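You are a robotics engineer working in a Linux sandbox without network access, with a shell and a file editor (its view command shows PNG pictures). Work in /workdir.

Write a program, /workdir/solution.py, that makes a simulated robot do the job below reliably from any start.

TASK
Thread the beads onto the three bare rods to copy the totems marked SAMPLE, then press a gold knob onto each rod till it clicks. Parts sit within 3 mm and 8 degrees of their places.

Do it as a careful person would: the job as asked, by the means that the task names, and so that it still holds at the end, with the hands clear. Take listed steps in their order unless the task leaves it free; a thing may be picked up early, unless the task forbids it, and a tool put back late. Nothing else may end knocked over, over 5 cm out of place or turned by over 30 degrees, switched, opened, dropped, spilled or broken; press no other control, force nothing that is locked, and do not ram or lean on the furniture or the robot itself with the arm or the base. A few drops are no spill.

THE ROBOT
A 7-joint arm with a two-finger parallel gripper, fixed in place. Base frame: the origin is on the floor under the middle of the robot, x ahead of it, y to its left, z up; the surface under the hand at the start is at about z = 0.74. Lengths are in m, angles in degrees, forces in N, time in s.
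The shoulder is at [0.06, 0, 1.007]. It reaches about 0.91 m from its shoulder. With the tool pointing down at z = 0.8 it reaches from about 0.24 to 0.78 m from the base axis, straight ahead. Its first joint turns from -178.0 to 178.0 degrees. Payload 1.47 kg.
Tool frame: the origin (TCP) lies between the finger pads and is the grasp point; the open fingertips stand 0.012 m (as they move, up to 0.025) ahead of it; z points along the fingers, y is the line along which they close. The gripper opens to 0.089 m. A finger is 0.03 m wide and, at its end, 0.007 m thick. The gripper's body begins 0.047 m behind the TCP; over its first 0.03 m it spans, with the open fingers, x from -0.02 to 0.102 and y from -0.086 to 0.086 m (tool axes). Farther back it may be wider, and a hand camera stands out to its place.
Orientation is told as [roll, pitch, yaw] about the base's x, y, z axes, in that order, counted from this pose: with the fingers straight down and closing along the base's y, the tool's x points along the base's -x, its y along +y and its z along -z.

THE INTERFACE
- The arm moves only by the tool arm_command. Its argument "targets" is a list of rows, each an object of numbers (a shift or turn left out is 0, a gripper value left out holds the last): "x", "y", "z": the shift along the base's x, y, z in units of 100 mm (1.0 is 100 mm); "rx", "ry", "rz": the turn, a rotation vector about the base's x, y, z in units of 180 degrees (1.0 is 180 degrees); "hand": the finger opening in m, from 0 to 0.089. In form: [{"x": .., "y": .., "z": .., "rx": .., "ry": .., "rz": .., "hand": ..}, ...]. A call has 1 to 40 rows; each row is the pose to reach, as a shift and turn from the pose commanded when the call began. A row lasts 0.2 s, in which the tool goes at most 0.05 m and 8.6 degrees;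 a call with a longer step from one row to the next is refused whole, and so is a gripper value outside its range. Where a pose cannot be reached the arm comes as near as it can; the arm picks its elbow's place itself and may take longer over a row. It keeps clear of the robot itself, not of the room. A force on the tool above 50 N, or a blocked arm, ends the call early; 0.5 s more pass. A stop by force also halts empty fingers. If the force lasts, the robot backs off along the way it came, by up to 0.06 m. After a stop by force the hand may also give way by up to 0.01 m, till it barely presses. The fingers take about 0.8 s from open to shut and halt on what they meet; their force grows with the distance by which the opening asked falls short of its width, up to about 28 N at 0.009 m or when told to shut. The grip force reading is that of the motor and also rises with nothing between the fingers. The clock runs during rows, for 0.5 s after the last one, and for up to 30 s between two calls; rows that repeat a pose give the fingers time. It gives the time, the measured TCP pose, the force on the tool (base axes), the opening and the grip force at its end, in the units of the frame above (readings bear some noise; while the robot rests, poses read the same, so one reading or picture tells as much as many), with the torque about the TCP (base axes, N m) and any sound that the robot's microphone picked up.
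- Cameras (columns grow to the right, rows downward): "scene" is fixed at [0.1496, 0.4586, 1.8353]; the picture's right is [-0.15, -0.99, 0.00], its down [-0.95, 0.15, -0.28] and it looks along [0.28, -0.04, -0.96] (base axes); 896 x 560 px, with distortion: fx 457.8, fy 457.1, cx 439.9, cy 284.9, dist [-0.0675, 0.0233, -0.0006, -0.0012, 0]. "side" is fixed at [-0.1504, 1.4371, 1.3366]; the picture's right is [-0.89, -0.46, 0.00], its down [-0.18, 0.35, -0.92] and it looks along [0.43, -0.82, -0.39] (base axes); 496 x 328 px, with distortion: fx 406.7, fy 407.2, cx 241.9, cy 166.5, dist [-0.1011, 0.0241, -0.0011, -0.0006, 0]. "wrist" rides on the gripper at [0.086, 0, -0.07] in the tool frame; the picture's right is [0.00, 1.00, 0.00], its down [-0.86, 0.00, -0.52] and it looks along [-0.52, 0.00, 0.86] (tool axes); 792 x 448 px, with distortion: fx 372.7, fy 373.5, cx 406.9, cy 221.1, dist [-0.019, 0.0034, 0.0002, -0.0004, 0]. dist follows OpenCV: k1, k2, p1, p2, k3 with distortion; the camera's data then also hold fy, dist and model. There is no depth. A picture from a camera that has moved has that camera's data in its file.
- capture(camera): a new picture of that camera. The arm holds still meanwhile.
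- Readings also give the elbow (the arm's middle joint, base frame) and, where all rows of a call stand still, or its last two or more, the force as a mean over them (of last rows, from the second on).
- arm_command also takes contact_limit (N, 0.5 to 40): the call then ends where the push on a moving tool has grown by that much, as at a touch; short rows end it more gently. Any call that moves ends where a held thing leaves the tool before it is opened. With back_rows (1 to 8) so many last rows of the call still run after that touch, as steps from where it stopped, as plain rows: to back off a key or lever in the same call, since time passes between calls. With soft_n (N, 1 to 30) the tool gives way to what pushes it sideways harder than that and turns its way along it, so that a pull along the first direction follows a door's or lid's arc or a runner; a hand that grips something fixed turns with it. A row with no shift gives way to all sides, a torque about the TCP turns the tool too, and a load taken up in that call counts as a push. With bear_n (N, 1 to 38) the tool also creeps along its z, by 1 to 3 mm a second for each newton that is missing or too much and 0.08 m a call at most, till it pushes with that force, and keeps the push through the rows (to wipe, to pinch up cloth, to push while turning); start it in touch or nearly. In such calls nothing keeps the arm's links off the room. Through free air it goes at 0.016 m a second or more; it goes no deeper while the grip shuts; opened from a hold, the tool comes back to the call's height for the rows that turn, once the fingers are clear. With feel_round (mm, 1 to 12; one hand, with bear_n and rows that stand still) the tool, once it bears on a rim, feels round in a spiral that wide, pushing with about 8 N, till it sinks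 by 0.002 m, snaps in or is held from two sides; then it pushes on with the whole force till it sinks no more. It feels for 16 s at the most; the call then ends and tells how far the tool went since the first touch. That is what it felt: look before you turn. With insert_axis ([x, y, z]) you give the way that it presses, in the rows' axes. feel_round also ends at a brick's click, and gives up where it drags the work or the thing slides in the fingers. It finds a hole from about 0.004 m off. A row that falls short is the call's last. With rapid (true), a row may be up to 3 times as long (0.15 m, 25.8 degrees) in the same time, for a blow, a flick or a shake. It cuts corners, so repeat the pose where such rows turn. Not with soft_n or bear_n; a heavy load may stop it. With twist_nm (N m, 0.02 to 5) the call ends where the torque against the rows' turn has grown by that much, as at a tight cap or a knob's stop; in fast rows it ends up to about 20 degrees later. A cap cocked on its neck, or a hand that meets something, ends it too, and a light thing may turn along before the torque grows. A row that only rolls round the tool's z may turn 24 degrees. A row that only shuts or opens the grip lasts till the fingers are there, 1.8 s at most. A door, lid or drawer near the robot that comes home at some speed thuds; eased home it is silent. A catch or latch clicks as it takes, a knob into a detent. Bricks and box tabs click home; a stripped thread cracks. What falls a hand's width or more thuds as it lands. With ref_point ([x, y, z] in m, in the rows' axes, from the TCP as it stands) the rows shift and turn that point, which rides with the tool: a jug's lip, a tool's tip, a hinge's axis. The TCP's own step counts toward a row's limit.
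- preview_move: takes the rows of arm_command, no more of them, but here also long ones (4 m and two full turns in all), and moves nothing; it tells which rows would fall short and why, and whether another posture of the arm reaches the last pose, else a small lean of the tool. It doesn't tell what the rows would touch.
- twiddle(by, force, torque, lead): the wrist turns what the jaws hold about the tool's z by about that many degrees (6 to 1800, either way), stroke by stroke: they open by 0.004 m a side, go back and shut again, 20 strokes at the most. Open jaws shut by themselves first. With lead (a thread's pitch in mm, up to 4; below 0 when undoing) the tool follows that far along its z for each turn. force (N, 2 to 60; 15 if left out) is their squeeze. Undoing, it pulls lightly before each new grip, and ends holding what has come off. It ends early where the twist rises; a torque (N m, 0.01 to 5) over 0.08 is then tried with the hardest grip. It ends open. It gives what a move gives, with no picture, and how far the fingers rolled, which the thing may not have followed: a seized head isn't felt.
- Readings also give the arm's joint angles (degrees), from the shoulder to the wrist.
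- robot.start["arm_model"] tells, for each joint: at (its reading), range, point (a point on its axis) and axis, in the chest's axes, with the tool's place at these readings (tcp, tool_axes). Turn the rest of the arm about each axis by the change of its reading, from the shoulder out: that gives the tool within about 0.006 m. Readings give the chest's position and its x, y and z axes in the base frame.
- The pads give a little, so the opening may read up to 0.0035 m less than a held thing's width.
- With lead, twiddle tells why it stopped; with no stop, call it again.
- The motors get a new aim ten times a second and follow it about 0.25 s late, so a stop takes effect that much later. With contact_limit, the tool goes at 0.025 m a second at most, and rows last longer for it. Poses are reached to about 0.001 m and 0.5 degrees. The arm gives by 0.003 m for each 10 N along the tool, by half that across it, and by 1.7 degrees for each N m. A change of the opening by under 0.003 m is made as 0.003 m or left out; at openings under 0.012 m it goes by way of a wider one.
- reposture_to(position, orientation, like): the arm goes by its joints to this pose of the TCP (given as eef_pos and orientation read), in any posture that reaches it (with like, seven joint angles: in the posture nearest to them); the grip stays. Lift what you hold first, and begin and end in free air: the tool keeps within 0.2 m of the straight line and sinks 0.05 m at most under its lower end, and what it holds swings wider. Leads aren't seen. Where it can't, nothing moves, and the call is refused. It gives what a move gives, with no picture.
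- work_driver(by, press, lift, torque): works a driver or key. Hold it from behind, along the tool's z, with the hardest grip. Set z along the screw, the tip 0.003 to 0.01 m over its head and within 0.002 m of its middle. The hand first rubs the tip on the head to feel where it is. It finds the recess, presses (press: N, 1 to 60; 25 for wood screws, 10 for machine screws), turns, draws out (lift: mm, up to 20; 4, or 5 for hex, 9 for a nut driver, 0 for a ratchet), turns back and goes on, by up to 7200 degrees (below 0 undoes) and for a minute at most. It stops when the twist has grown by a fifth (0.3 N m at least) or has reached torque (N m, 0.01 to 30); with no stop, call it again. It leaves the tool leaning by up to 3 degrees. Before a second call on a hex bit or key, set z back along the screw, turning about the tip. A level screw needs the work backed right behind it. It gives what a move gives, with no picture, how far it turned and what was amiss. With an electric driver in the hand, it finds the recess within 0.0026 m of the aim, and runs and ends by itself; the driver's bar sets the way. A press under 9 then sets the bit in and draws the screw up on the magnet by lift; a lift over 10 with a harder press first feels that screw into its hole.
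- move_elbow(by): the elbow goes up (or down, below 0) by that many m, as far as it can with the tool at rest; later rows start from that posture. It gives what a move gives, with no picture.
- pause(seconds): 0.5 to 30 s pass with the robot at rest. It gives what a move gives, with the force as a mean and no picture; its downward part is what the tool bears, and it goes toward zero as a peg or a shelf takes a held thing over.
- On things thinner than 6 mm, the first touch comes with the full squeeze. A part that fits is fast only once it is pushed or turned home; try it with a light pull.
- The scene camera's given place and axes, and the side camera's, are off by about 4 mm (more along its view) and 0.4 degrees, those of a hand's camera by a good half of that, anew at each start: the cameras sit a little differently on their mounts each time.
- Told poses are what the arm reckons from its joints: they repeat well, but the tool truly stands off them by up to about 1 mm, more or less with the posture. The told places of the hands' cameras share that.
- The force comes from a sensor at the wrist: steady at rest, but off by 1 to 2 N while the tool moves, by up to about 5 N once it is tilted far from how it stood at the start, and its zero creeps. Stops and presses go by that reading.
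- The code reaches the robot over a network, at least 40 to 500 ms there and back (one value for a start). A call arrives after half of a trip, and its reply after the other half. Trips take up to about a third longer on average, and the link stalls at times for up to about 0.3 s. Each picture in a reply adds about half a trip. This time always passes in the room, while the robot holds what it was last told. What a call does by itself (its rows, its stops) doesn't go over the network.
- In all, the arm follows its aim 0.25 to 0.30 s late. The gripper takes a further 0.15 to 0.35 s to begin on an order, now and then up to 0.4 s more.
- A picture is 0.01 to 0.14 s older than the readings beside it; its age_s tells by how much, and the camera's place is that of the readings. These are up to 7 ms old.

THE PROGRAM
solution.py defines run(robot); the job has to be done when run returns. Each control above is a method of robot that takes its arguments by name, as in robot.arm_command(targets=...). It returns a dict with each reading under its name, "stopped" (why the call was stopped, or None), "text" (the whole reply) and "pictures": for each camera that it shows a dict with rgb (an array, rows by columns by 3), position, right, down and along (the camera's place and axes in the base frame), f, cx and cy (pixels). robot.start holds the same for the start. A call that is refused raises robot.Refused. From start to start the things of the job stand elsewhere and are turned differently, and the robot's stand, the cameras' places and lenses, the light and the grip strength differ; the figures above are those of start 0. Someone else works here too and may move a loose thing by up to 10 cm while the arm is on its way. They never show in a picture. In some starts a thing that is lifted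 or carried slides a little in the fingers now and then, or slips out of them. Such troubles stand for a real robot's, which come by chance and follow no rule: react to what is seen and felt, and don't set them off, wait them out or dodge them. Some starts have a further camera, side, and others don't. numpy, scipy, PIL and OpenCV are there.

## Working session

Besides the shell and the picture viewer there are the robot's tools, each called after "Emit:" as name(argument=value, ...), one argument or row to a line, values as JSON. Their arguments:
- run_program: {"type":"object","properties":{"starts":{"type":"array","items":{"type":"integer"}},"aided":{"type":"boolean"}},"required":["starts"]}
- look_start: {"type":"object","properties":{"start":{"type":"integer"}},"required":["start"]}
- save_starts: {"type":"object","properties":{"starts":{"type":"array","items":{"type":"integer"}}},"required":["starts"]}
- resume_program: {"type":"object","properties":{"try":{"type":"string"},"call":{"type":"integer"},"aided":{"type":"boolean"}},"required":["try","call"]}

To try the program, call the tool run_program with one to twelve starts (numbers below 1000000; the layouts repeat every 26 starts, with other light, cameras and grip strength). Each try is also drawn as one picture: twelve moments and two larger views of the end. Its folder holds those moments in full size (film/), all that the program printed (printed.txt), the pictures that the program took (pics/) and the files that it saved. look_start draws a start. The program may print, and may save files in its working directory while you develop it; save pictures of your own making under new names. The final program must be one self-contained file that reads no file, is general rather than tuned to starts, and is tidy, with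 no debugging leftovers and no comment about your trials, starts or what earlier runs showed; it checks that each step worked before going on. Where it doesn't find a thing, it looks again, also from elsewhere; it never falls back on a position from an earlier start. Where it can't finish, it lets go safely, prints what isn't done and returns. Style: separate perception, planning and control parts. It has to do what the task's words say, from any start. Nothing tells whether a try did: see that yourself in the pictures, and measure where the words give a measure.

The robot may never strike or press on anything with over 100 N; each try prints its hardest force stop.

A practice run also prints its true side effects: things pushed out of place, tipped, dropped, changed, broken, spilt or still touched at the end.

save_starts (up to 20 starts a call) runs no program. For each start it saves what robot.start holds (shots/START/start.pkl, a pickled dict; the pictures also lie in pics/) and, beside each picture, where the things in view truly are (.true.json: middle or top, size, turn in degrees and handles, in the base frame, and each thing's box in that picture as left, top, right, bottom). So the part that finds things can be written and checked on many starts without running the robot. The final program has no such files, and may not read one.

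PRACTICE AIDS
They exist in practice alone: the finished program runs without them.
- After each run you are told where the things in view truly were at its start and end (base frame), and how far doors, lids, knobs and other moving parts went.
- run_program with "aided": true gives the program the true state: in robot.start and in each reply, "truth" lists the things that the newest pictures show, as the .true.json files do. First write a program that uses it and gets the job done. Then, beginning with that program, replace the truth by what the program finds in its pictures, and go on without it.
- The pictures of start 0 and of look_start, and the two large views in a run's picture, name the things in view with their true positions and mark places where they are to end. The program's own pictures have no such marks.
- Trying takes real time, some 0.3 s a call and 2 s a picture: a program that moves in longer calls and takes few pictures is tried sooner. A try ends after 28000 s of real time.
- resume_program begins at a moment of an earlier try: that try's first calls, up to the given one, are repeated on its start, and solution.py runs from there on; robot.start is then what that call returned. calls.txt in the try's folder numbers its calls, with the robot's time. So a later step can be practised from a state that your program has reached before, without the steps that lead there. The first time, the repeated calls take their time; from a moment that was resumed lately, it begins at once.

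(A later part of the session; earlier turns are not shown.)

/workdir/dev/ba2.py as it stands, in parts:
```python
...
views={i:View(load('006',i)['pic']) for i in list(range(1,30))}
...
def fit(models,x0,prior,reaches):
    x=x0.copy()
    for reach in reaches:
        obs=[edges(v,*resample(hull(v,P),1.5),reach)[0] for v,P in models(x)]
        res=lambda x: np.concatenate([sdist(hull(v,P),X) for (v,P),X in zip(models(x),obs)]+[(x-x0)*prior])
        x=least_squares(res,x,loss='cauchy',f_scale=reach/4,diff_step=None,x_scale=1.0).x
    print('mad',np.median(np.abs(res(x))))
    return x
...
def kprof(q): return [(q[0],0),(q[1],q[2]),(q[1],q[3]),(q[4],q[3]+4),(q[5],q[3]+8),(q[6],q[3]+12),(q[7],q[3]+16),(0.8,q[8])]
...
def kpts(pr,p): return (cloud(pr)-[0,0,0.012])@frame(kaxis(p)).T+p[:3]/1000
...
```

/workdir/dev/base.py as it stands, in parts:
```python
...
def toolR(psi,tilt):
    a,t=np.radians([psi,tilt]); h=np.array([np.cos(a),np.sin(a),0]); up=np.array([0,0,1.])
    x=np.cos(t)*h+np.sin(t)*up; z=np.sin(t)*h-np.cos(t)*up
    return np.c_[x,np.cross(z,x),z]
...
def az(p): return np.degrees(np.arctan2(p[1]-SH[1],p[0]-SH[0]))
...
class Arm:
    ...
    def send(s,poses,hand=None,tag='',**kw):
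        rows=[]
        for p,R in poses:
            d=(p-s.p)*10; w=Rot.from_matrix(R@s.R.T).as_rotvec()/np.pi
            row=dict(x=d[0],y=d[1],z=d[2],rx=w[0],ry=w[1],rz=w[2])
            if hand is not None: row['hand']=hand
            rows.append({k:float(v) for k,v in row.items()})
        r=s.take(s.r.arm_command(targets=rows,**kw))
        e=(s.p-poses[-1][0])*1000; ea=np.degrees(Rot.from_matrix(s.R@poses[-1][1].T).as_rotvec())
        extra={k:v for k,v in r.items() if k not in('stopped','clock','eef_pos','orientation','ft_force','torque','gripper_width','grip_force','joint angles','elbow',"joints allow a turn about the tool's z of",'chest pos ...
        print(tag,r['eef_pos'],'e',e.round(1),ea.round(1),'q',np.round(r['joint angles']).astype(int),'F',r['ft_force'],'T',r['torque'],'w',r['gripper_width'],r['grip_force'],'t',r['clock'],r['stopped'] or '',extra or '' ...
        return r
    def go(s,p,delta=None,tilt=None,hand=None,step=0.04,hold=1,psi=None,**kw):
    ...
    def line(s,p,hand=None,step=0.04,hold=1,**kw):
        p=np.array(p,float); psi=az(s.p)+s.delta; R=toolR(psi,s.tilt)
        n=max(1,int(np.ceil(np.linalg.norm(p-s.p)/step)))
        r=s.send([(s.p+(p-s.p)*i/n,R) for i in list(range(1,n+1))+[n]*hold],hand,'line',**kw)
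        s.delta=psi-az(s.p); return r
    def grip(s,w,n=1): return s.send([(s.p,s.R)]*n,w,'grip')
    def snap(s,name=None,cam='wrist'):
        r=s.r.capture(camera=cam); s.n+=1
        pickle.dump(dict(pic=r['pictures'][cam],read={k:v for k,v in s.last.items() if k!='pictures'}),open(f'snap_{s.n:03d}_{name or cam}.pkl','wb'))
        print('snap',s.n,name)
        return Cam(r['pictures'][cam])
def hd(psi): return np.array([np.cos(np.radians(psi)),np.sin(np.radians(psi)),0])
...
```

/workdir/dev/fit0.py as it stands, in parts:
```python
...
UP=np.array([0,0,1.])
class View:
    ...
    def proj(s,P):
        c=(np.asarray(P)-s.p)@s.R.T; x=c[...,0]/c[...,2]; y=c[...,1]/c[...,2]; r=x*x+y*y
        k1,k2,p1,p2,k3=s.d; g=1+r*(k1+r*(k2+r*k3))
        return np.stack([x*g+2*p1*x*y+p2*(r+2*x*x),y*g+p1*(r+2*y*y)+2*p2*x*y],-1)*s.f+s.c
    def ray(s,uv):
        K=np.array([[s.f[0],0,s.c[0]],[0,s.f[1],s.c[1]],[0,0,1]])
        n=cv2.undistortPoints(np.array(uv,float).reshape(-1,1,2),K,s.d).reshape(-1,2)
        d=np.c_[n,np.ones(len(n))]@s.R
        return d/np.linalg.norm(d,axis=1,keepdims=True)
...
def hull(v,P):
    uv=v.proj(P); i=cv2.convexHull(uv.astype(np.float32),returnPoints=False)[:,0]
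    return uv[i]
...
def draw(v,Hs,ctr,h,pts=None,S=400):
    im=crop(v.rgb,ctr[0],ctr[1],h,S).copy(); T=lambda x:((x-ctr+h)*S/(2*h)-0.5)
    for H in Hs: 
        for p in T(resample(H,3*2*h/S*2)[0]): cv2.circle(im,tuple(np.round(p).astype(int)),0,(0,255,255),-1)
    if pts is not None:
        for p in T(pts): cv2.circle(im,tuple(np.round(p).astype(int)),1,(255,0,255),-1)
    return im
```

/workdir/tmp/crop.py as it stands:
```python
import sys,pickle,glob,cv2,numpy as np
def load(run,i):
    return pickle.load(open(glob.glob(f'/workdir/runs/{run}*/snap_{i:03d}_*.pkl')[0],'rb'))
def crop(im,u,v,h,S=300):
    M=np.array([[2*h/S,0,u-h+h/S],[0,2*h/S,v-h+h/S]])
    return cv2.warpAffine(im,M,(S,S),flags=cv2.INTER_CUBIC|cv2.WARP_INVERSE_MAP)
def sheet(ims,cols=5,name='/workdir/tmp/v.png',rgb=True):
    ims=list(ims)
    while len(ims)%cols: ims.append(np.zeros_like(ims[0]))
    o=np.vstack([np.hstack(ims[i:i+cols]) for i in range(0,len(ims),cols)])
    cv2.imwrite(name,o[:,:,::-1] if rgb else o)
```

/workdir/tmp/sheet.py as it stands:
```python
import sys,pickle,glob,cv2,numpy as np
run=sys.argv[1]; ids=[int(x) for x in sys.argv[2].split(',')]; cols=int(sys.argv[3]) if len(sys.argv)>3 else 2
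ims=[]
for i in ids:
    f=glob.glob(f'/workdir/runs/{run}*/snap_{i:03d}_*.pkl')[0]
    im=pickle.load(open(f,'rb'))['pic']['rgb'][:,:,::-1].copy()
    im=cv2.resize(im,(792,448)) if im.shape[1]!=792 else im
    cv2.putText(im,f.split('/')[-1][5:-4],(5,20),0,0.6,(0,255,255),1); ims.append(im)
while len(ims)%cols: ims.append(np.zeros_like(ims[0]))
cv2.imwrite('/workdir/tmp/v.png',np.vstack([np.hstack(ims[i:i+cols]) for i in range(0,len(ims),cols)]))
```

View /workdir/tmp/v.png

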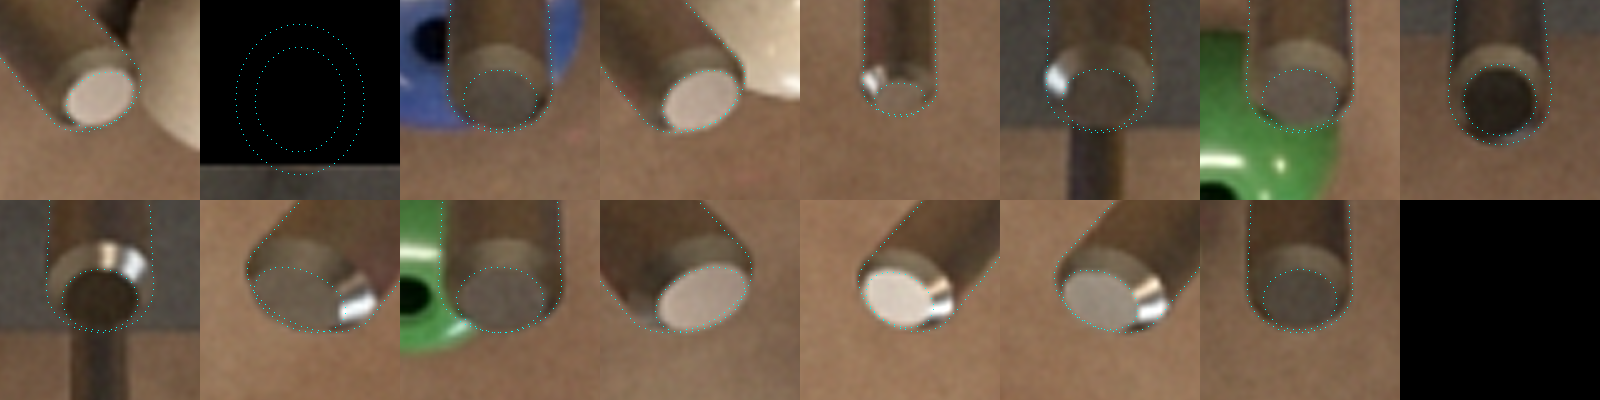

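```bash
cd /workdir; sed -i '/^K=\[((8,9)/,$d' dev/ba2.py; cat > dev/ba3.py <<'E'
src=open('/workdir/dev/ba2.py').read()
exec(src[:src.index('# plate')]); exec(src[src.index('# knobs'):])
IDS=[(8,9),(10,11),(1,3)]
q0=np.array([9.5,11.5,2,12,11.2,9.8,7.8,5.2,35])
x0=np.r_[q0,686,238,752,85,15, 655,377,752,45,15, 572,46,752,-165,15]
m=lambda x:[(views[i],kpts(kprof(x[:9]),x[9+5*k:14+5*k])) for k,ids in enumerate(IDS) for i in ids]
x=fit(m,x0,np.r_[np.ones(9)*5,np.ones(15)*0.03],(10,6,4))
x=fit(m,x,np.r_[np.ones(9)*0.7,np.ones(15)*0.03],(3,2,2,2))
print(kprof(x[:9].round(2)),x[9:].reshape(3,5))
ims=[]
for v,P in m(x): h=hull(v,P); ims.append(draw(v,[h],h.mean(0),np.ptp(h,axis=0).max()*0.6,S=260))
sheet(ims,6)
# sample side view rectified
v=View(load('005',2)['pic']); v1=View(load('005',1)['pic'])
def tri(a,b):
    d1=v.ray([a])[0]; d2=v1.ray([b])[0]; A=sum(np.eye(3)-np.outer(d,d) for d in (d1,d2)); return np.linalg.solve(A,sum((np.eye(3)-np.outer(d,d))@p for d,p in((d1,v.p),(d2,v1.p))))
f=lambda u,w:[791.5-u/2,447.5-w/2]
outs=[]
for a,b in (((728,936-896),(751,79)),((1013,1014-896),(994,159))):
    t=tri(f(*a),f(*b)); print('tip',t*1000, np.linalg.norm(t-v.p))
    d=(t-v.p)*[1,1,0]; d/=np.linalg.norm(d); r=np.cross(d,UP)
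    U,Z=np.meshgrid(np.arange(-32,32,1/5.),np.arange(1012,822,-1/5.))
    P=np.r_[t[:2],0]+U[...,None]*r/1000+Z[...,None]*UP/1000; q=v.proj(P).astype(np.float32)
    im=cv2.remap(v.rgb,q[...,0],q[...,1],cv2.INTER_CUBIC)
    for z in range(830,1012,10): cv2.line(im,(0,(1012-z)*5),(12,(1012-z)*5),(255,255,0)); cv2.putText(im,str(z),(0,(1012-z)*5-2),0,0.35,(255,255,0))
    outs.append(im)
a=cv2.imread('/workdir/tmp/v.png')[:,:,::-1]; b=np.hstack(outs); b=np.pad(b,((0,0),(0,a.shape[1]-b.shape[1]),(0,0)))
cv2.imwrite('/workdir/tmp/v.png',np.vstack([a,b])[:,:,::-1])
E
python3 dev/ba3.py
```

```text
mad 0.28219830558120407
mad 0.2027962835510948
[(np.float64(8.86), 0), (np.float64(11.79), np.float64(2.29)), (np.float64(11.79), np.float64(8.93)), (np.float64(12.27), np.float64(12.93)), (np.float64(11.52), np.float64(16.93)), (np.float64(9.33), np.float64(20.93)), (np.float64(6.52), np.float64(24.93)), (0.8, np.float64(30.74))] [[ 688.59  242.58  752.2    76.14   20.34]
 [ 655.35  382.71  752.52   41.05    6.72]
 [ 573.74   51.15  752.53 -155.77    7.2 ]]Traceback (most recent call last):
  File "/workdir/dev/ba3.py", line 14, in <module>
    v=View(load('005',2)['pic']); v1=View(load('005',1)['pic'])
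           ~~~~~~~~~~~~~^^^^^^^
KeyError: 'pic'
```

View /workdir/tmp/v.png

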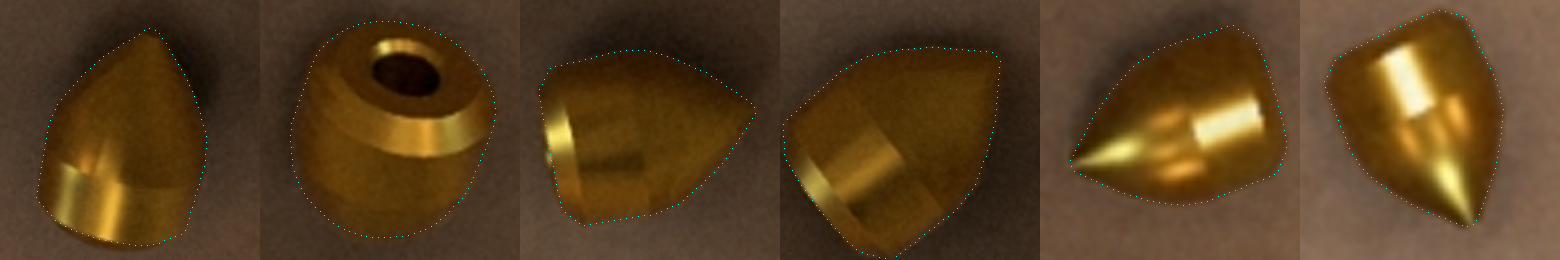

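```bash
cd /workdir; sed -i "s/load('005',\(.\))\['pic'\]/load('005',\1)['pictures']['wrist']/g; s/np.arange(1012,822,-1\/5.)/np.arange(1012,812,-1\/5.)/" dev/ba3.py; cat >> dev/ba3.py <<'E'
im=cv2.imread('/workdir/tmp/v.png')[260:,:640]; cv2.imwrite('/workdir/tmp/v.png',cv2.resize(im,None,fx=1.5,fy=1.5,interpolation=cv2.INTER_CUBIC))
E
python3 dev/ba3.py | tail -2
```

```text
tip [ 654.8   656.82 1026.69] 0.25792295960987255
tip [ 657.37  571.38 1002.74] 0.25077049014231845
```

View /workdir/tmp/v.png

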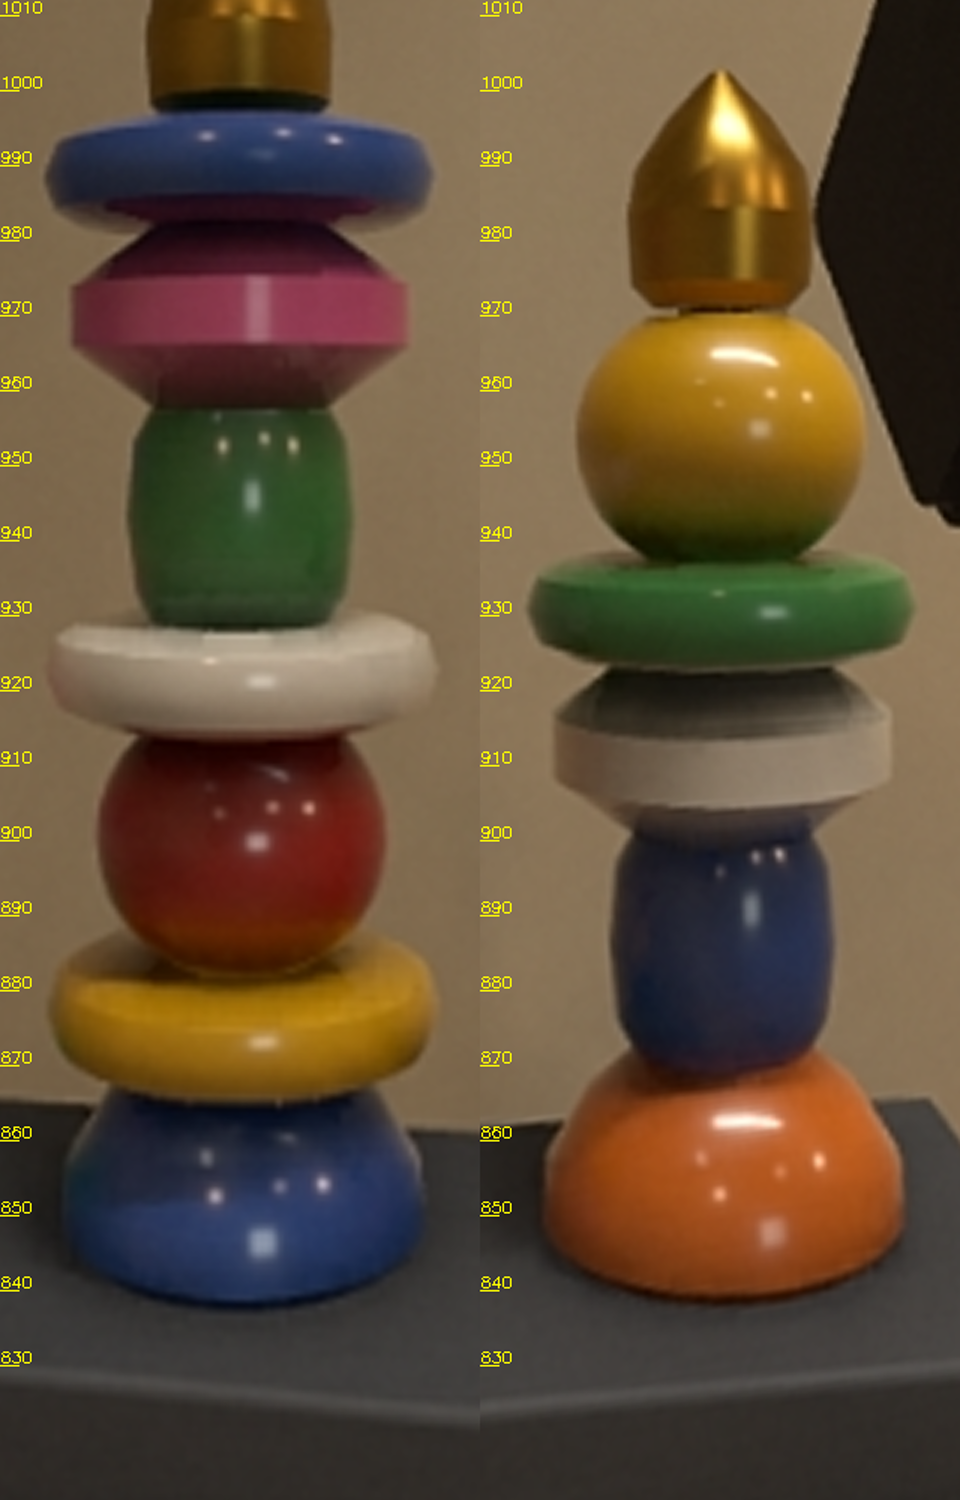

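```bash
cd /workdir; cat >> dev/base.py <<'E'
def tipz(w): return 0.012-0.042039+np.sqrt(0.055**2-(w/2-0.0089)**2)
def pinch(w,hg,tilt,g=0.002):
    s,c=np.sin(np.radians(tilt)),np.cos(np.radians(tilt))
    mx=min(0.015,(hg-g)/(s+0.6*c)) if tilt>1 else 0.015
    return np.array([mx-0.015,0,tipz(w)-(hg-g-mx*s)/c])
E
cat dev/base.py > solution.py; cat >> solution.py <<'E'

def run(robot):
    a=Arm(robot)
    a.go([0.48,0.05,1.0],90,0)
    def pick(xy,w,hg,psi,tilt):
        c=pinch(w,hg,tilt); p=np.r_[xy,0.74+hg]-toolR(psi,tilt)@c
        a.go(np.r_[a.p[:2],0.97]); a.go(np.r_[p[:2],0.97],psi=psi,tilt=tilt,hand=w+0.016)
        a.line(p+UP*0.02); a.line(p,step=0.005,contact_limit=4); a.grip(0.0); a.snap('held0'); a.line(p+UP*0.03); a.snap('held')
        a.line(np.r_[p[:2],0.97]); return c
    def thread(c,hg,tip,psi,tilt,offs,w,depth=0.055):
        R=toolR(psi,tilt); top=np.array(tip)+UP*hg-R@c
        a.go(top+UP*0.03,psi=psi,tilt=tilt); a.snap('over')
        for o in offs:
            o=np.r_[o,0]/1000; print('off',o)
            a.line(top+o+UP*0.003); a.line(top+o-UP*0.008,step=0.001,contact_limit=6); 
            print('depth',(top[2]-a.p[2])*1000)
            if o.any(): a.snap('try'); a.line(top+o+UP*0.01)
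        a.line(top-UP*(depth-0.0),step=0.005,contact_limit=6); a.snap('down')
        a.grip(w+0.012); a.line(top+UP*0.03); a.snap('after')
    c=pick([0.3281,0.3096],0.048,0.005,90,0); thread(c,0.005,[0.4803,0.0508,0.918],0,0,[[1.5,0],[0,2.5],[-3.5,0],[0,0]],0.048)
    c=pick([0.3216,0.4548],0.052,0.006,90,25); thread(c,0.006,[0.4805,0.1358,0.894],0,25,[[1.5,0],[0,2],[-2.5,0],[0,0]],0.052)
    c=pick([0.4949,0.3195],0.039,0.016,90,0); thread(c,0.016,[0.4804,-0.0343,0.894],0,0,[[2,0],[0,3],[0,0]],0.039,0.06)
    a.go([0.48,0.05,1.0],0,0); a.snap('end')
E
```

```text
(no output)
```

Emit:
run_program(
  starts=[21],
)

```text
start 21: the program ran to its end; ended at 114 s after 89 calls; force stops 0; side effects: none; picture: runs/007_start21/film.png
truly, at the start (base frame, m): totem base middle [0.48, 0.05, 0.829], turned -90.0 degrees; green bell bead middle [0.341, 0.067, 0.752], turned -14.0 degrees; white ball bead middle [0.406, -0.146, 0.756], turned -45.0 degrees; pink disc bead middle [0.308, -0.013, 0.746], turned -117.0 degrees; yellow barrel bead middle [0.56, -0.045, 0.754], turned -125.0 degrees; blue diamond bead middle [0.398, -0.026, 0.752], turned 9.0 degrees; blue bell bead middle [0.328, 0.309, 0.752], turned -37.0 degrees; yellow disc bead middle [0.806, -0.16, 0.746], turned -79.0 degrees; red ball bead middle [0.495, 0.318, 0.756], turned -48.0 degrees; white disc bead middle [0.321, 0.455, 0.746], turned 133.0 degrees; green barrel bead middle [0.39, 0.166, 0.754], turned -172.0 degrees; pink diamond bead middle [0.543, -0.23, 0.752], turned -75.0 degrees; blue disc bead middle [0.691, -0.153, 0.746], turned -21.0 degrees; orange bell bead middle [0.273, -0.242, 0.752], turned -99.0 degrees; blue barrel bead middle [0.392, 0.508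, 0.754], turned -89.0 degrees; white diamond bead middle [0.313, -0.167, 0.752], turned -80.0 degrees
truly, at the end (base frame, m): totem base middle [0.479, 0.05, 0.829], turned -90.0 degrees; green bell bead middle [0.341, 0.067, 0.752], turned -14.0 degrees; white ball bead middle [0.406, -0.146, 0.756], turned -45.0 degrees; pink disc bead middle [0.308, -0.013, 0.746], turned -117.0 degrees; yellow barrel bead middle [0.56, -0.045, 0.754], turned -125.0 degrees; blue diamond bead middle [0.398, -0.026, 0.752], turned 9.0 degrees; blue bell bead middle [0.479, 0.05, 0.772], turned -143.0 degrees; yellow disc bead middle [0.806, -0.16, 0.746], turned -79.0 degrees; red ball bead middle [0.48, -0.035, 0.776], turned -159.0 degrees; white disc bead middle [0.48, 0.135, 0.766], turned 45.0 degrees; green barrel bead middle [0.39, 0.166, 0.754], turned -172.0 degrees; pink diamond bead middle [0.543, -0.23, 0.752], turned -75.0 degrees; blue disc bead middle [0.691, -0.153, 0.746], turned -21.0 degrees; orange bell bead middle [0.273, -0.242, 0.752], turned -99.0 degrees; blue barrel bead middle [0.392, 0.508, 0.754], turned -89.0 degrees; white diamond bead middle [0.313, -0.167, 0.752], turned -80.0 degrees
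s on the row's line, as far along as the tool got"}
depth 2.929879921673373
snap 20 try
line [0.483, -0.0345, 0.9303] e [ 0.6 -0.2  0.4] [ 0.1  0.  -0.1] q [ 58 -12 -60 130 -13  57   5] F [-0.3, 0.0, -0.5] T [-0.01, -0.05, 0.01] w 0.0383 27.7 t 98.8  
off [0.    0.003 0.   ]
line [0.4804, -0.031, 0.9225] e [ 0.   0.3 -0.4] [0.  0.  0.3] q [ 58 -12 -60 131 -13  56   5] F [-0.4, 0.1, -0.5] T [-0.03, -0.06, 0.01] w 0.0383 27.7 t 99.8  
line [0.4803, -0.0308, 0.9203] e [-0.1  0.5  8.4] [-0.4  0.  -0.2] q [ 57 -12 -59 131 -13  55   6] F [-0.7, 0.1, 0.6] T [-0.02, -0.06, 0.01] w 0.0383 27.9 t 101.8 stopped in row 7: the force on the tool changed by as much as was asked; the commanded pose now lies on the row's line, as far along as the tool got {'stopped in row 7': "the force on the tool changed by as much as was asked; the commanded pose now lies on the row's line, as far along as the tool got"}
depth -0.37012007832659677
snap 21 try
line [0.4803, -0.0321, 0.9299] e [-0.1 -0.8 -0. ] [ 0.1 -0.  -0.2] q [ 57 -13 -59 130 -13  57   6] F [-0.3, 0.0, -0.4] T [-0.01, -0.06, 0.01] w 0.0383 28.1 t 103.0  
off [0. 0. 0.]
line [0.4803, -0.0337, 0.9227] e [-0.1  0.6 -0.2] [0.  0.  0.4] q [ 57 -12 -60 131 -13  56   5] F [-0.4, -0.2, -0.5] T [0.02, -0.05, 0.0] w 0.0383 27.9 t 104.0  
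line [0.4815, -0.0345, 0.917] e [ 1.1 -0.2  5.1] [ 0.   0.  -0.2] q [ 57 -11 -60 131 -12  55   5] F [1.1, -1.6, -1.0] T [-0.02, -0.1, 0.0] w 0.0383 28.5 t 106.5 stopped in row 10: the force on the tool changed by as much as was asked; the commanded pose now lies on the row's line, as far along as the tool got {'stopped in row 10': "the force on the tool changed by as much as was asked; the commanded pose now lies on the row's line, as far along as the tool got"}
depth 2.929879921673373
line [0.4808, -0.0345, 0.8614] e [ 0.4 -0.2  1.5] [ 0.  -0.1 -0.1] q [ 59   0 -64 136   0  44  -4] F [2.6, -1.3, 0.5] T [0.02, -0.08, 0.01] w 0.0383 28.0 t 109.8  
snap 22 down
grip [0.4795, -0.0343, 0.8603] e [-1.3  0.2 -1.1] [0.  0.2 0. ] q [ 59   0 -63 136   0  44  -4] F [-0.3, -0.2, 0.1] T [0.01, -0.06, -0.01] w 0.0512 0.2 t 111.1  {'mean force': [0.78, -0.74, 0.34]}
line [0.4803, -0.0344, 0.9499] e [-0.1 -0.1 -0. ] [ 0.1  0.  -0.1] q [ 57 -15 -58 128 -15  61   7] F [-0.5, -0.1, -0.1] T [0.02, -0.07, 0.0] w 0.0512 0.0 t 112.5  
snap 23 after
go [0.4803, 0.0513, 1.0001] e [0.3 1.3 0.1] [ 0.  -0.2  0.2] q [ 60 -16 -48 122 -13  69  10] F [-0.4, -0.4, 0.2] T [0.04, -0.06, -0.01] w 0.0512 0.1 t 114.0  
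snap 24 end
```

```bash
cd /workdir; cat > tmp/pr.sh <<'E'
#!/bin/bash
sed -e 's/stopped in row \([0-9]*\): the force on the tool changed.*got"}/STOP\1/' -e 's/ q \[[^]]*\]//' -e "s/{'mean force': \[[^]]*\]}//" /workdir/runs/$1*/printed.txt | cut -c1-${2:-220}
E
chmod +x tmp/pr.sh; tmp/pr.sh 007 | grep -v snap | sed -n '4,9p;12,29p;33,58p' | sed 's/ e \[[^]]*\] \[[^]]*\]//'; python3 tmp/sheet.py 007 2,3,6,7,10,11,15,22
```

```text
line [0.3287, 0.3086, 0.7846] F [-0.3, 0.1, 0.1] T [-0.01, -0.05, 0.01] w 0.064 0.0 t 8.5  
line [0.3279, 0.3098, 0.7642] F [-0.1, -0.2, -0.1] T [0.02, -0.01, 0.0] w 0.064 0.1 t 10.1  
grip [0.3278, 0.3097, 0.7642] F [-0.3, -0.1, 0.0] T [0.02, -0.05, 0.0] w 0.0472 27.5 t 12.1  
line [0.3281, 0.3097, 0.7958] F [-0.3, -0.2, -0.5] T [0.05, -0.05, 0.0] w 0.0472 27.8 t 13.2  
line [0.3286, 0.3096, 0.9699] F [-0.3, 0.0, -0.7] T [-0.01, -0.04, -0.01] w 0.0472 28.1 t 15.1  
go [0.4798, 0.0511, 0.9725] F [0.0, 0.3, -0.8] T [-0.02, 0.0, -0.01] w 0.0472 27.7 t 18.5  
line [0.4818, 0.0508, 0.9398] F [-0.7, -0.2, 0.3] T [0.0, 0.03, 0.01] w 0.0472 27.8 t 22.4 STOP11
depth 3.047576746845748
line [0.4812, 0.0508, 0.953] F [-0.2, 0.0, -0.7] T [-0.01, -0.03, -0.01] w 0.0472 27.9 t 23.5  
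off [0.     0.0025 0.    ]
line [0.4806, 0.0534, 0.9457] F [-0.2, 0.0, -0.6] T [0.0, -0.04, 0.01] w 0.0472 28.0 t 24.5  
line [0.4806, 0.0535, 0.9422] F [-0.4, 0.0, 0.2] T [-0.02, -0.01, 0.01] w 0.0472 27.7 t 26.5 STOP7
depth 0.6475767468456795
line [0.48, 0.053, 0.9529] F [-0.1, 0.1, -0.7] T [-0.03, -0.01, 0.0] w 0.0472 27.5 t 27.6  
off [-0.0035  0.      0.    ]
line [0.477, 0.0514, 0.9459] F [-0.3, 0.2, -0.6] T [-0.03, -0.03, 0.0] w 0.0472 27.3 t 28.6  
line [0.4774, 0.051, 0.9423] F [-0.4, 0.3, 0.1] T [-0.02, -0.04, 0.0] w 0.0472 27.6 t 30.8 STOP8
depth 0.5475767468456905
line [0.4766, 0.051, 0.9527] F [-0.4, 0.2, -0.6] T [-0.03, -0.03, 0.0] w 0.0472 27.6 t 32.0  
off [0. 0. 0.]
line [0.4797, 0.0497, 0.946] F [-0.3, 0.0, -0.6] T [0.0, -0.04, 0.01] w 0.0472 27.3 t 33.0  
line [0.4811, 0.0507, 0.9352] F [0.8, -2.3, 0.6] T [-0.08, -0.08, 0.01] w 0.0472 27.5 t 36.2  
depth 7.647576746845686
line [0.4807, 0.0505, 0.8879] F [1.9, -2.8, 0.8] T [-0.08, -0.05, 0.01] w 0.0472 27.5 t 39.0  
go [0.3212, 0.4563, 0.9698] F [-0.3, -0.1, 0.0] T [-0.02, -0.06, -0.03] w 0.0677 0.1 t 46.4  
line [0.322, 0.4561, 0.7882] F [-0.2, 0.0, 0.3] T [-0.05, -0.04, -0.04] w 0.0677 0.0 t 48.2  
line [0.3221, 0.4565, 0.769] F [-0.3, 0.0, 0.3] T [-0.04, -0.06, -0.03] w 0.0677 0.0 t 49.8  
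grip [0.322, 0.4565, 0.7693] F [-0.4, 0.0, 0.3] T [-0.05, -0.07, -0.03] w 0.0515 28.1 t 51.6  
line [0.3212, 0.4558, 0.7985] F [-0.2, 0.1, -0.3] T [-0.06, -0.05, -0.04] w 0.0515 27.7 t 52.7  
line [0.3214, 0.4558, 0.9698] F [-0.2, -0.2, -0.1] T [-0.03, -0.04, -0.04] w 0.0515 27.7 t 54.6  
go [0.482, 0.136, 0.953] F [-0.5, 0.3, -0.7] T [-0.06, -0.08, -0.02] w 0.0515 27.4 t 58.0  
off [0.0015 0.     0.    ]
line [0.4838, 0.1367, 0.9251] F [-0.4, 0.0, -0.7] T [-0.04, -0.06, -0.02] w 0.0515 27.7 t 59.2  
line [0.4834, 0.1366, 0.922] F [-1.3, -0.2, -0.4] T [-0.06, -0.06, -0.02] w 0.0515 27.9 t 61.2 STOP7
depth 0.4911916193348631
line [0.4838, 0.1353, 0.9333] F [-0.3, -0.1, -0.5] T [-0.03, -0.04, -0.02] w 0.0515 27.2 t 62.4  
off [0.    0.002 0.   ]
line [0.4814, 0.1374, 0.925] F [-0.4, 0.2, -0.7] T [-0.05, -0.07, -0.02] w 0.0515 28.0 t 63.4  
line [0.4825, 0.1372, 0.9221] F [-0.9, -0.6, -0.5] T [-0.06, -0.07, -0.01] w 0.0515 27.1 t 65.4 STOP7
depth 0.3911916193348741
line [0.481, 0.1386, 0.9328] F [-0.4, 0.2, -0.9] T [-0.06, -0.08, -0.03] w 0.0515 27.4 t 66.6  
off [-0.0025  0.      0.    ]
line [0.4793, 0.1358, 0.9253] F [-0.5, 0.2, -0.7] T [-0.06, -0.09, -0.02] w 0.0515 27.8 t 67.6  
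line [0.4806, 0.1358, 0.9194] F [0.6, -1.0, -1.3] T [-0.1, -0.11, -0.02] w 0.0515 27.5 t 70.3 STOP11
depth 3.09119161933491
line [0.479, 0.1358, 0.9335] F [-0.4, 0.1, -0.6] T [-0.05, -0.07, -0.02] w 0.0515 27.9 t 71.4  
off [0. 0. 0.]
line [0.4816, 0.1351, 0.9253] F [-0.5, 0.0, -0.6] T [-0.04, -0.09, -0.02] w 0.0515 27.9 t 72.4  
line [0.4819, 0.136, 0.9205] F [-1.0, -0.3, 0.0] T [-0.05, -0.06, -0.01] w 0.0515 26.9 t 74.9 STOP10
depth 1.99119161933492
```

View /workdir/tmp/v.png

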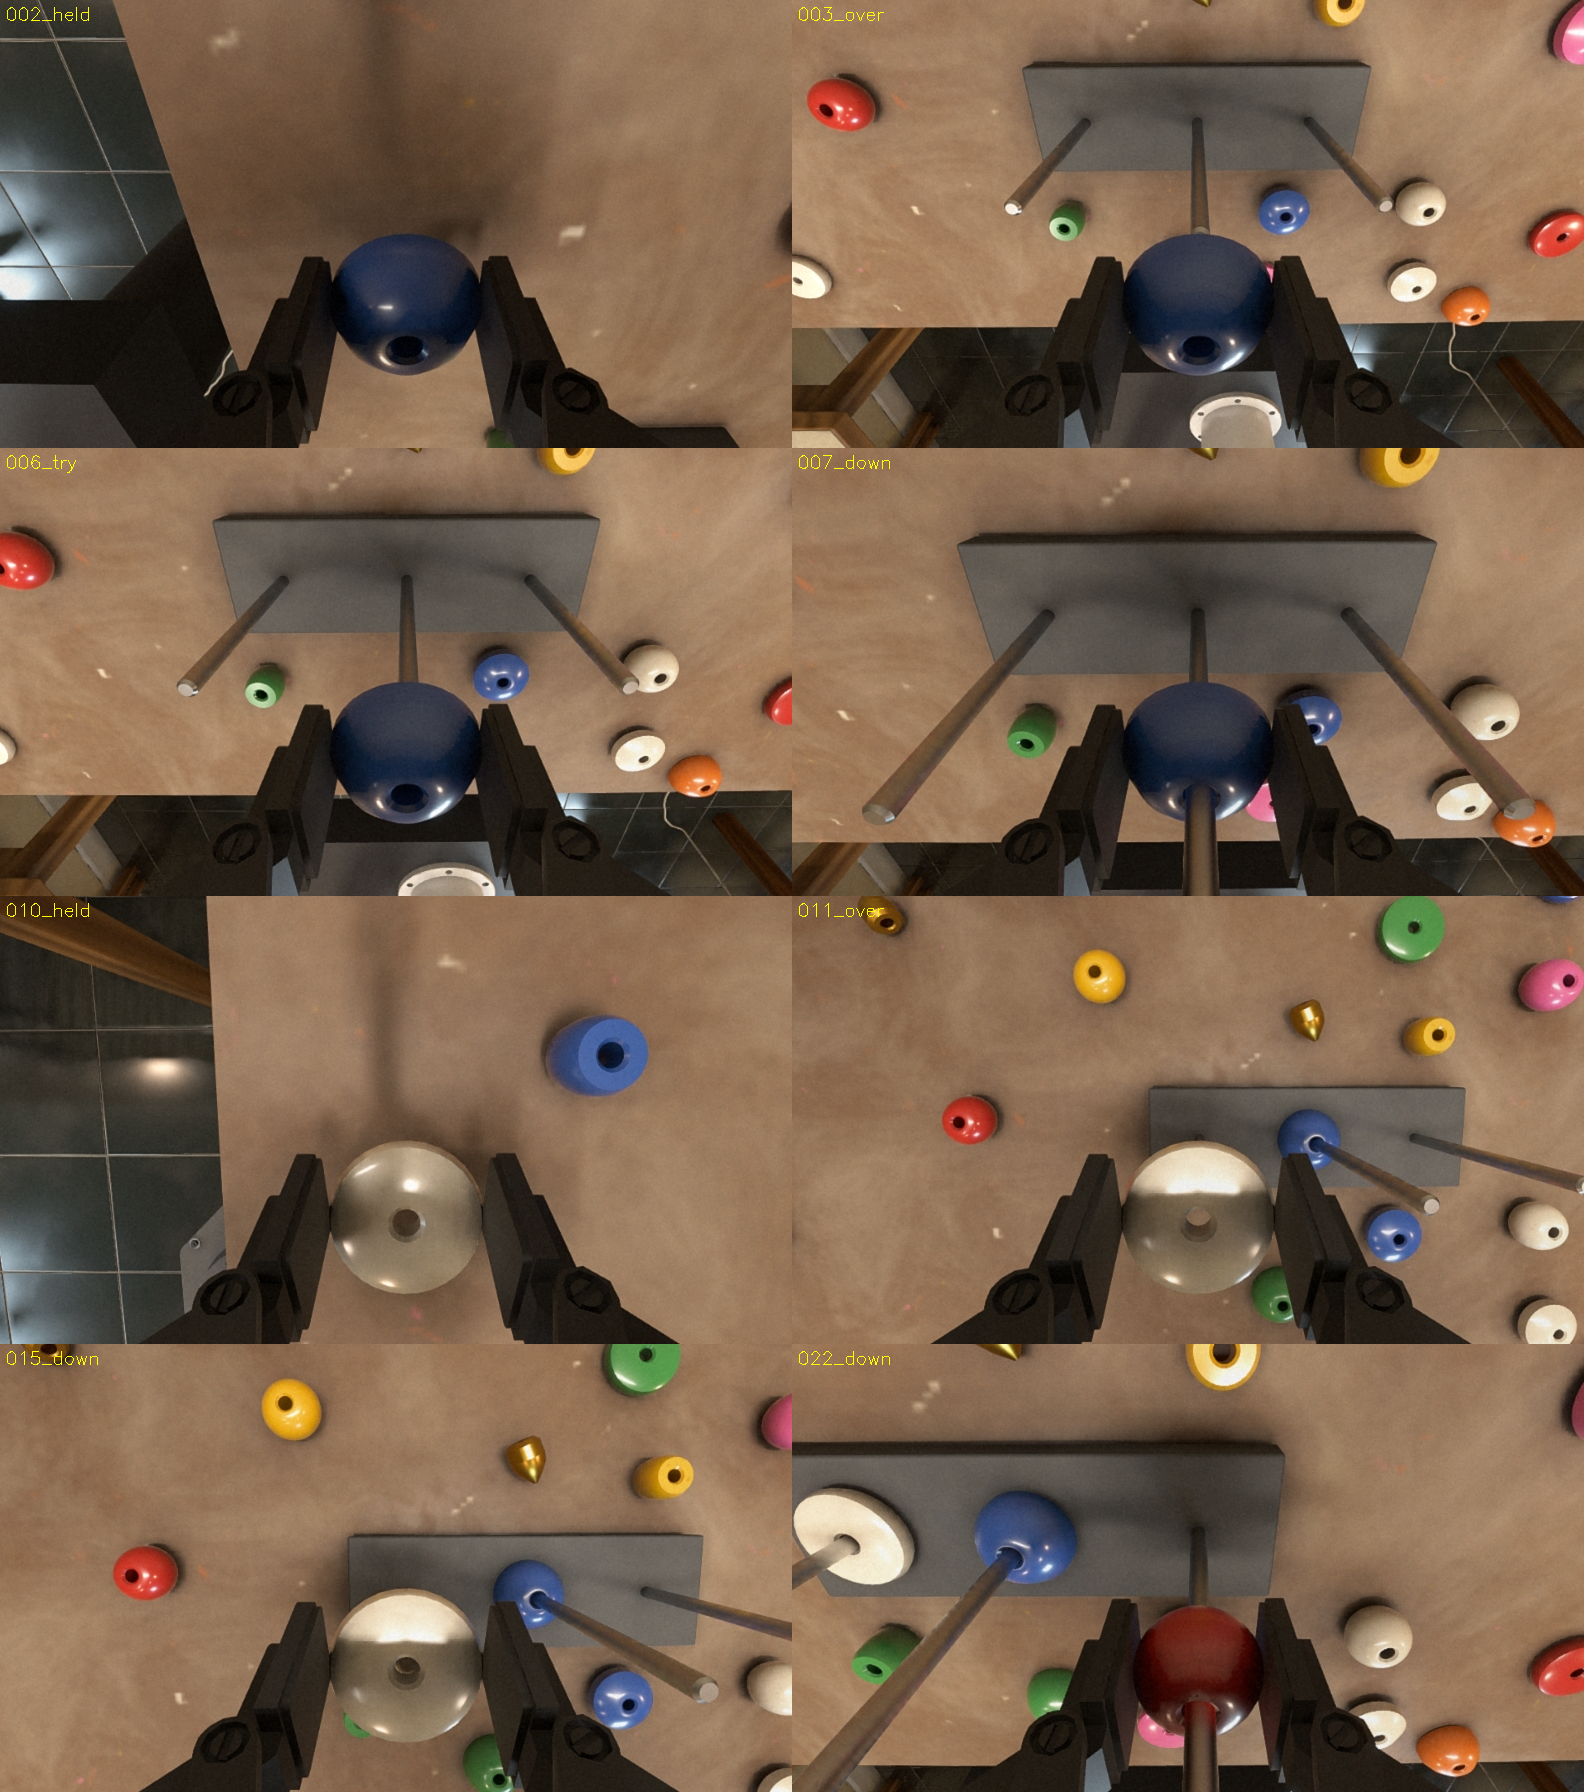

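```bash
cd /workdir; grep -i -c "sound\|thud\|heard" runs/007_start21/printed.txt; tmp/pr.sh 007 | grep -v snap | sed -n '30,32p;59,63p' | sed 's/ e \[[^]]*\] \[[^]]*\]//'; cat runs/007_start21/calls.txt | tail -3
sed -i 's/        extra={k:v for k,v in r.items() if k not in(/        if r["stopped"]: r=dict(r,stopped="STOP "+r["stopped"][:60])\n        extra={k:v for k,v in r.items() if not k.startswith("stopped") and k not in("mean force",/' dev/base.py
cat dev/base.py > solution.py; cat >> solution.py <<'E'

def run(robot):
    a=Arm(robot)
    a.go([0.48,0.05,1.0],90,0)
    k=np.array([0.65535,0.38271,0.7522]); psi=41.05+180
    # bring the knob nearer, socket outward
    ax=hd(41.05); g=k-ax*0.002
    c=pinch(0.024,0.012,0); psi=41.05
    p=g-toolR(psi,5)@pinch(0.024,0.012,5)
    a.go(p+UP*0.05,psi=psi,tilt=5,hand=0.04); a.snap('k'); a.line(p,step=0.005,contact_limit=5); a.grip(0); a.snap('held')
    a.line(p+UP*0.03); a.snap('held')
    q=np.array([0.55,0.40,0.7522]); psi2=41.05+180-165
    a.go(a.p-hd(30)*0.05,psi=psi+20)
    p2=q-toolR(psi+170,5)@pinch(0.024,0.012,5)
    a.go(p2+UP*0.03,delta=-145,tilt=5); psi=az(a.p)+a.delta; a.line(p2,step=0.003,contact_limit=5); a.grip(0.04); a.line(p2+UP*0.04); a.snap('put')
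    h=psi+180
    a.go(q+UP*0.05,psi=h,tilt=0); a.snap('k')
    a.go(q+UP*0.04,psi=h,tilt=25); a.snap('k')
    a.go(q+UP*0.04,psi=h,tilt=50); a.snap('k')
    a.go(q+UP*0.04,psi=h+60,tilt=10); a.snap('k')
    a.go(q+UP*0.04,psi=h-60,tilt=10); a.snap('k')
    a.go(q+UP*0.04,psi=h,tilt=50); print(h)
E
```

```text
2
grip [0.4796, 0.0514, 0.8877] F [0.0, 0.0, 0.2] T [0.0, 0.0, 0.01] w 0.0597 0.0 t 40.3  {'mean force': [0.59, -0.87, 0.12], 'heard': 'thud'}
line [0.4806, 0.051, 0.9721] F [-0.1, 0.0, 0.0] T [0.0, -0.03, 0.0] w 0.0597 0.0 t 41.7  
go [0.4806, 0.051, 0.97] F [-0.1, 0.0, 0.1] T [0.0, -0.02, 0.0] w 0.0597 0.0 t 42.9  
line [0.4818, 0.1357, 0.92] F [-1.5, -0.9, -0.7] T [-0.05, -0.05, -0.01] w 0.0515 27.4 t 76.0 STOP2
grip [0.4821, 0.1362, 0.9207] F [-0.6, 0.1, -0.4] T [-0.05, -0.11, -0.03] w 0.0637 0.1 t 77.3  {'mean force': [-0.99, -0.65, -0.47], 'heard': 'thud'}
line [0.4815, 0.1356, 0.9521] F [-0.4, -0.1, -0.3] T [-0.02, -0.08, -0.01] w 0.0637 0.1 t 78.3  
go [0.4817, 0.136, 0.9699] F [-0.5, 0.1, -0.2] T [-0.05, -0.08, -0.02] w 0.0637 0.1 t 79.4  
go [0.4953, 0.3194, 0.9699] F [-0.3, 0.0, 0.2] T [-0.01, -0.04, 0.0] w 0.0548 0.0 t 82.8  
87 112.6 s capture
88 114.0 s arm_command
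89 114.1 s capture
```

Emit:
run_program(
  starts=[21],
)

```text
start 21: the program ran to its end; ended at 45 s after 25 calls; force stops 0; side effects: none; picture: runs/008_start21/film.png
truly, at the start (base frame, m): totem base middle [0.48, 0.05, 0.829], turned -90.0 degrees; green bell bead middle [0.341, 0.067, 0.752], turned -14.0 degrees; white ball bead middle [0.406, -0.146, 0.756], turned -45.0 degrees; pink disc bead middle [0.308, -0.013, 0.746], turned -117.0 degrees; yellow barrel bead middle [0.56, -0.045, 0.754], turned -125.0 degrees; blue diamond bead middle [0.398, -0.026, 0.752], turned 9.0 degrees; blue bell bead middle [0.328, 0.309, 0.752], turned -37.0 degrees; yellow disc bead middle [0.806, -0.16, 0.746], turned -79.0 degrees; red ball bead middle [0.495, 0.318, 0.756], turned -48.0 degrees; white disc bead middle [0.321, 0.455, 0.746], turned 133.0 degrees; green barrel bead middle [0.39, 0.166, 0.754], turned -172.0 degrees; pink diamond bead middle [0.543, -0.23, 0.752], turned -75.0 degrees; blue disc bead middle [0.691, -0.153, 0.746], turned -21.0 degrees; orange bell bead middle [0.273, -0.242, 0.752], turned -99.0 degrees; blue barrel bead middle [0.392, 0.508, 0.754], turned -89.0 degrees; white diamond bead middle [0.313, -0.167, 0.752], turned -80.0 degrees
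truly, at the end (base frame, m): totem base middle [0.48, 0.05, 0.829], turned -90.0 degrees; green bell bead middle [0.341, 0.067, 0.752], turned -14.0 degrees; white ball bead middle [0.406, -0.146, 0.756], turned -45.0 degrees; pink disc bead middle [0.308, -0.013, 0.746], turned -117.0 degrees; yellow barrel bead middle [0.56, -0.045, 0.754], turned -125.0 degrees; blue diamond bead middle [0.398, -0.026, 0.752], turned 9.0 degrees; blue bell bead middle [0.328, 0.309, 0.752], turned -37.0 degrees; yellow disc bead middle [0.806, -0.16, 0.746], turned -79.0 degrees; red ball bead middle [0.495, 0.318, 0.756], turned -48.0 degrees; white disc bead middle [0.321, 0.455, 0.746], turned 133.0 degrees; green barrel bead middle [0.39, 0.166, 0.754], turned -172.0 degrees; pink diamond bead middle [0.543, -0.23, 0.752], turned -75.0 degrees; blue disc bead middle [0.691, -0.153, 0.746], turned -21.0 degrees; orange bell bead middle [0.273, -0.242, 0.752], turned -99.0 degrees; blue barrel bead middle [0.392, 0.508, 0.754], turned -89.0 degrees; white diamond bead middle [0.313, -0.167, 0.752], turned -80.0 degrees
.3812, 0.8183] e [0.2 0.5 0. ] [-0.3  0.   0. ] q [ 50  58 -31  61  30  63 -22] F [-0.2, -0.1, 0.1] T [0.0, -0.04, 0.0] w 0.0399 0.0 t 7.2  
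snap 1 k
line [0.6531, 0.3806, 0.7684] e [ 0.  -0.1  0.1] [0.2 0.1 0. ] q [ 50  62 -31  63  33  58 -23] F [-0.3, -0.2, -0.1] T [0.02, -0.06, 0.0] w 0.0399 0.0 t 10.4  
grip [0.653, 0.3805, 0.7682] e [-0.1 -0.1 -0.2] [0. 0. 0.] q [ 50  62 -31  63  33  58 -23] F [-0.3, -0.1, 0.0] T [0.01, -0.06, -0.01] w 0.0248 27.4 t 11.8  
snap 2 held
line [0.6536, 0.3802, 0.799] e [ 0.5 -0.5  0.7] [-0.1  0.   0. ] q [ 50  59 -32  62  32  61 -22] F [-0.5, 0.0, -0.5] T [0.0, -0.08, -0.01] w 0.0248 27.9 t 13.1  
snap 3 held
go [0.6089, 0.3559, 0.7983] e [-1.4  0.7 -0.7] [ 0.1  0.3 -0. ] q [ 53  48 -28  82  29  53 -45] F [0.0, -0.2, -0.3] T [0.02, 0.0, -0.01] w 0.0248 27.5 t 14.6  
go [0.5523, 0.4005, 0.7984] e [ 1.4 -0.   0.1] [ 0.1  0.2 -0. ] q [ 75  63 -58  74  48  74 122] F [-0.1, 0.1, -0.4] T [0.0, -0.01, 0.0] w 0.0248 27.9 t 20.0  
line [0.5507, 0.3999, 0.7685] e [-0.2 -0.6  0.2] [0.1 0.2 0.2] q [ 74  64 -56  75  50  70 122] F [-0.4, 0.1, -0.2] T [0.0, -0.05, 0.02] w 0.0248 27.8 t 23.0  
grip [0.5507, 0.4, 0.7685] e [0.  0.1 0. ] [0. 0. 0.] q [ 74  64 -56  75  50  70 122] F [-0.2, 0.1, 0.1] T [0.0, -0.04, 0.03] w 0.0396 0.1 t 24.4  
line [0.5506, 0.4006, 0.8086] e [-0.3  0.1  0.3] [-0.  -0.1  0.1] q [ 75  61 -58  75  47  74 123] F [-0.1, 0.1, -0.1] T [-0.02, 0.0, 0.0] w 0.0396 0.1 t 25.4  
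snap 4 put
go [0.5498, 0.4003, 0.8015] e [-0.2  0.3 -0.7] [ 0.1 -0.1 -0.3] q [ 60  46 -28  84  24  56 -48] F [-0.2, -0.1, 0.1] T [0.02, -0.03, 0.0] w 0.0396 0.1 t 31.4  
snap 5 k
go [0.5502, 0.3996, 0.7924] e [ 0.2 -0.4  0.2] [-0.1  0.   0.4] q [ 49  36 -14 104  50  29 -77] F [-0.3, -0.2, 0.0] T [-0.02, -0.06, -0.04] w 0.0396 0.2 t 33.1  
snap 6 k
go [0.5495, 0.3999, 0.7921] e [-0.5 -0.1 -0.1] [ 0.   0.1 -0.1] q [  29   34    6  110  100   28 -132] F [-0.6, -0.4, 0.4] T [-0.09, -0.07, -0.11] w 0.0396 0.1 t 34.8  
snap 7 k
go [0.5504, 0.4007, 0.7921] e [ 0.4  0.7 -0.1] [-0.   0.   0.2] q [  44   45  -11   82   21   57 -110] F [-0.1, -0.7, 0.4] T [0.08, -0.03, -0.01] w 0.0396 0.1 t 37.7  
snap 8 k
go [0.5499, 0.3992, 0.7932] e [-0.1 -0.8  1. ] [ 0.3 -0.  -0.5] q [ 74  46 -41  95  36  42   6] F [-0.3, 0.0, -0.1] T [-0.02, -0.04, -0.01] w 0.0396 0.0 t 42.1  
snap 9 k
go [0.5501, 0.3997, 0.7921] e [ 0.1 -0.3 -0.1] [ 0.  -0.3  0.1] q [  -7   48   51  110   80    3 -132] F [-0.7, -0.3, 0.1] T [-0.04, -0.09, -0.1] w 0.0396 0.1 t 45.0  
74.12933126359304
```

```bash
cd /workdir; python3 - <<'E'
import sys; sys.path.insert(0,'/workdir/tmp')
from crop import *
L=lambda i: load('008',i)['pic']['rgb']
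ims=[crop(L(i),407,v,70) for i,v in ((1,220),(2,310),(3,310),(4,235),(5,240),(6,265),(7,290),(8,250),(9,250))]
sheet(ims)
E
```

```text
(no output)
```

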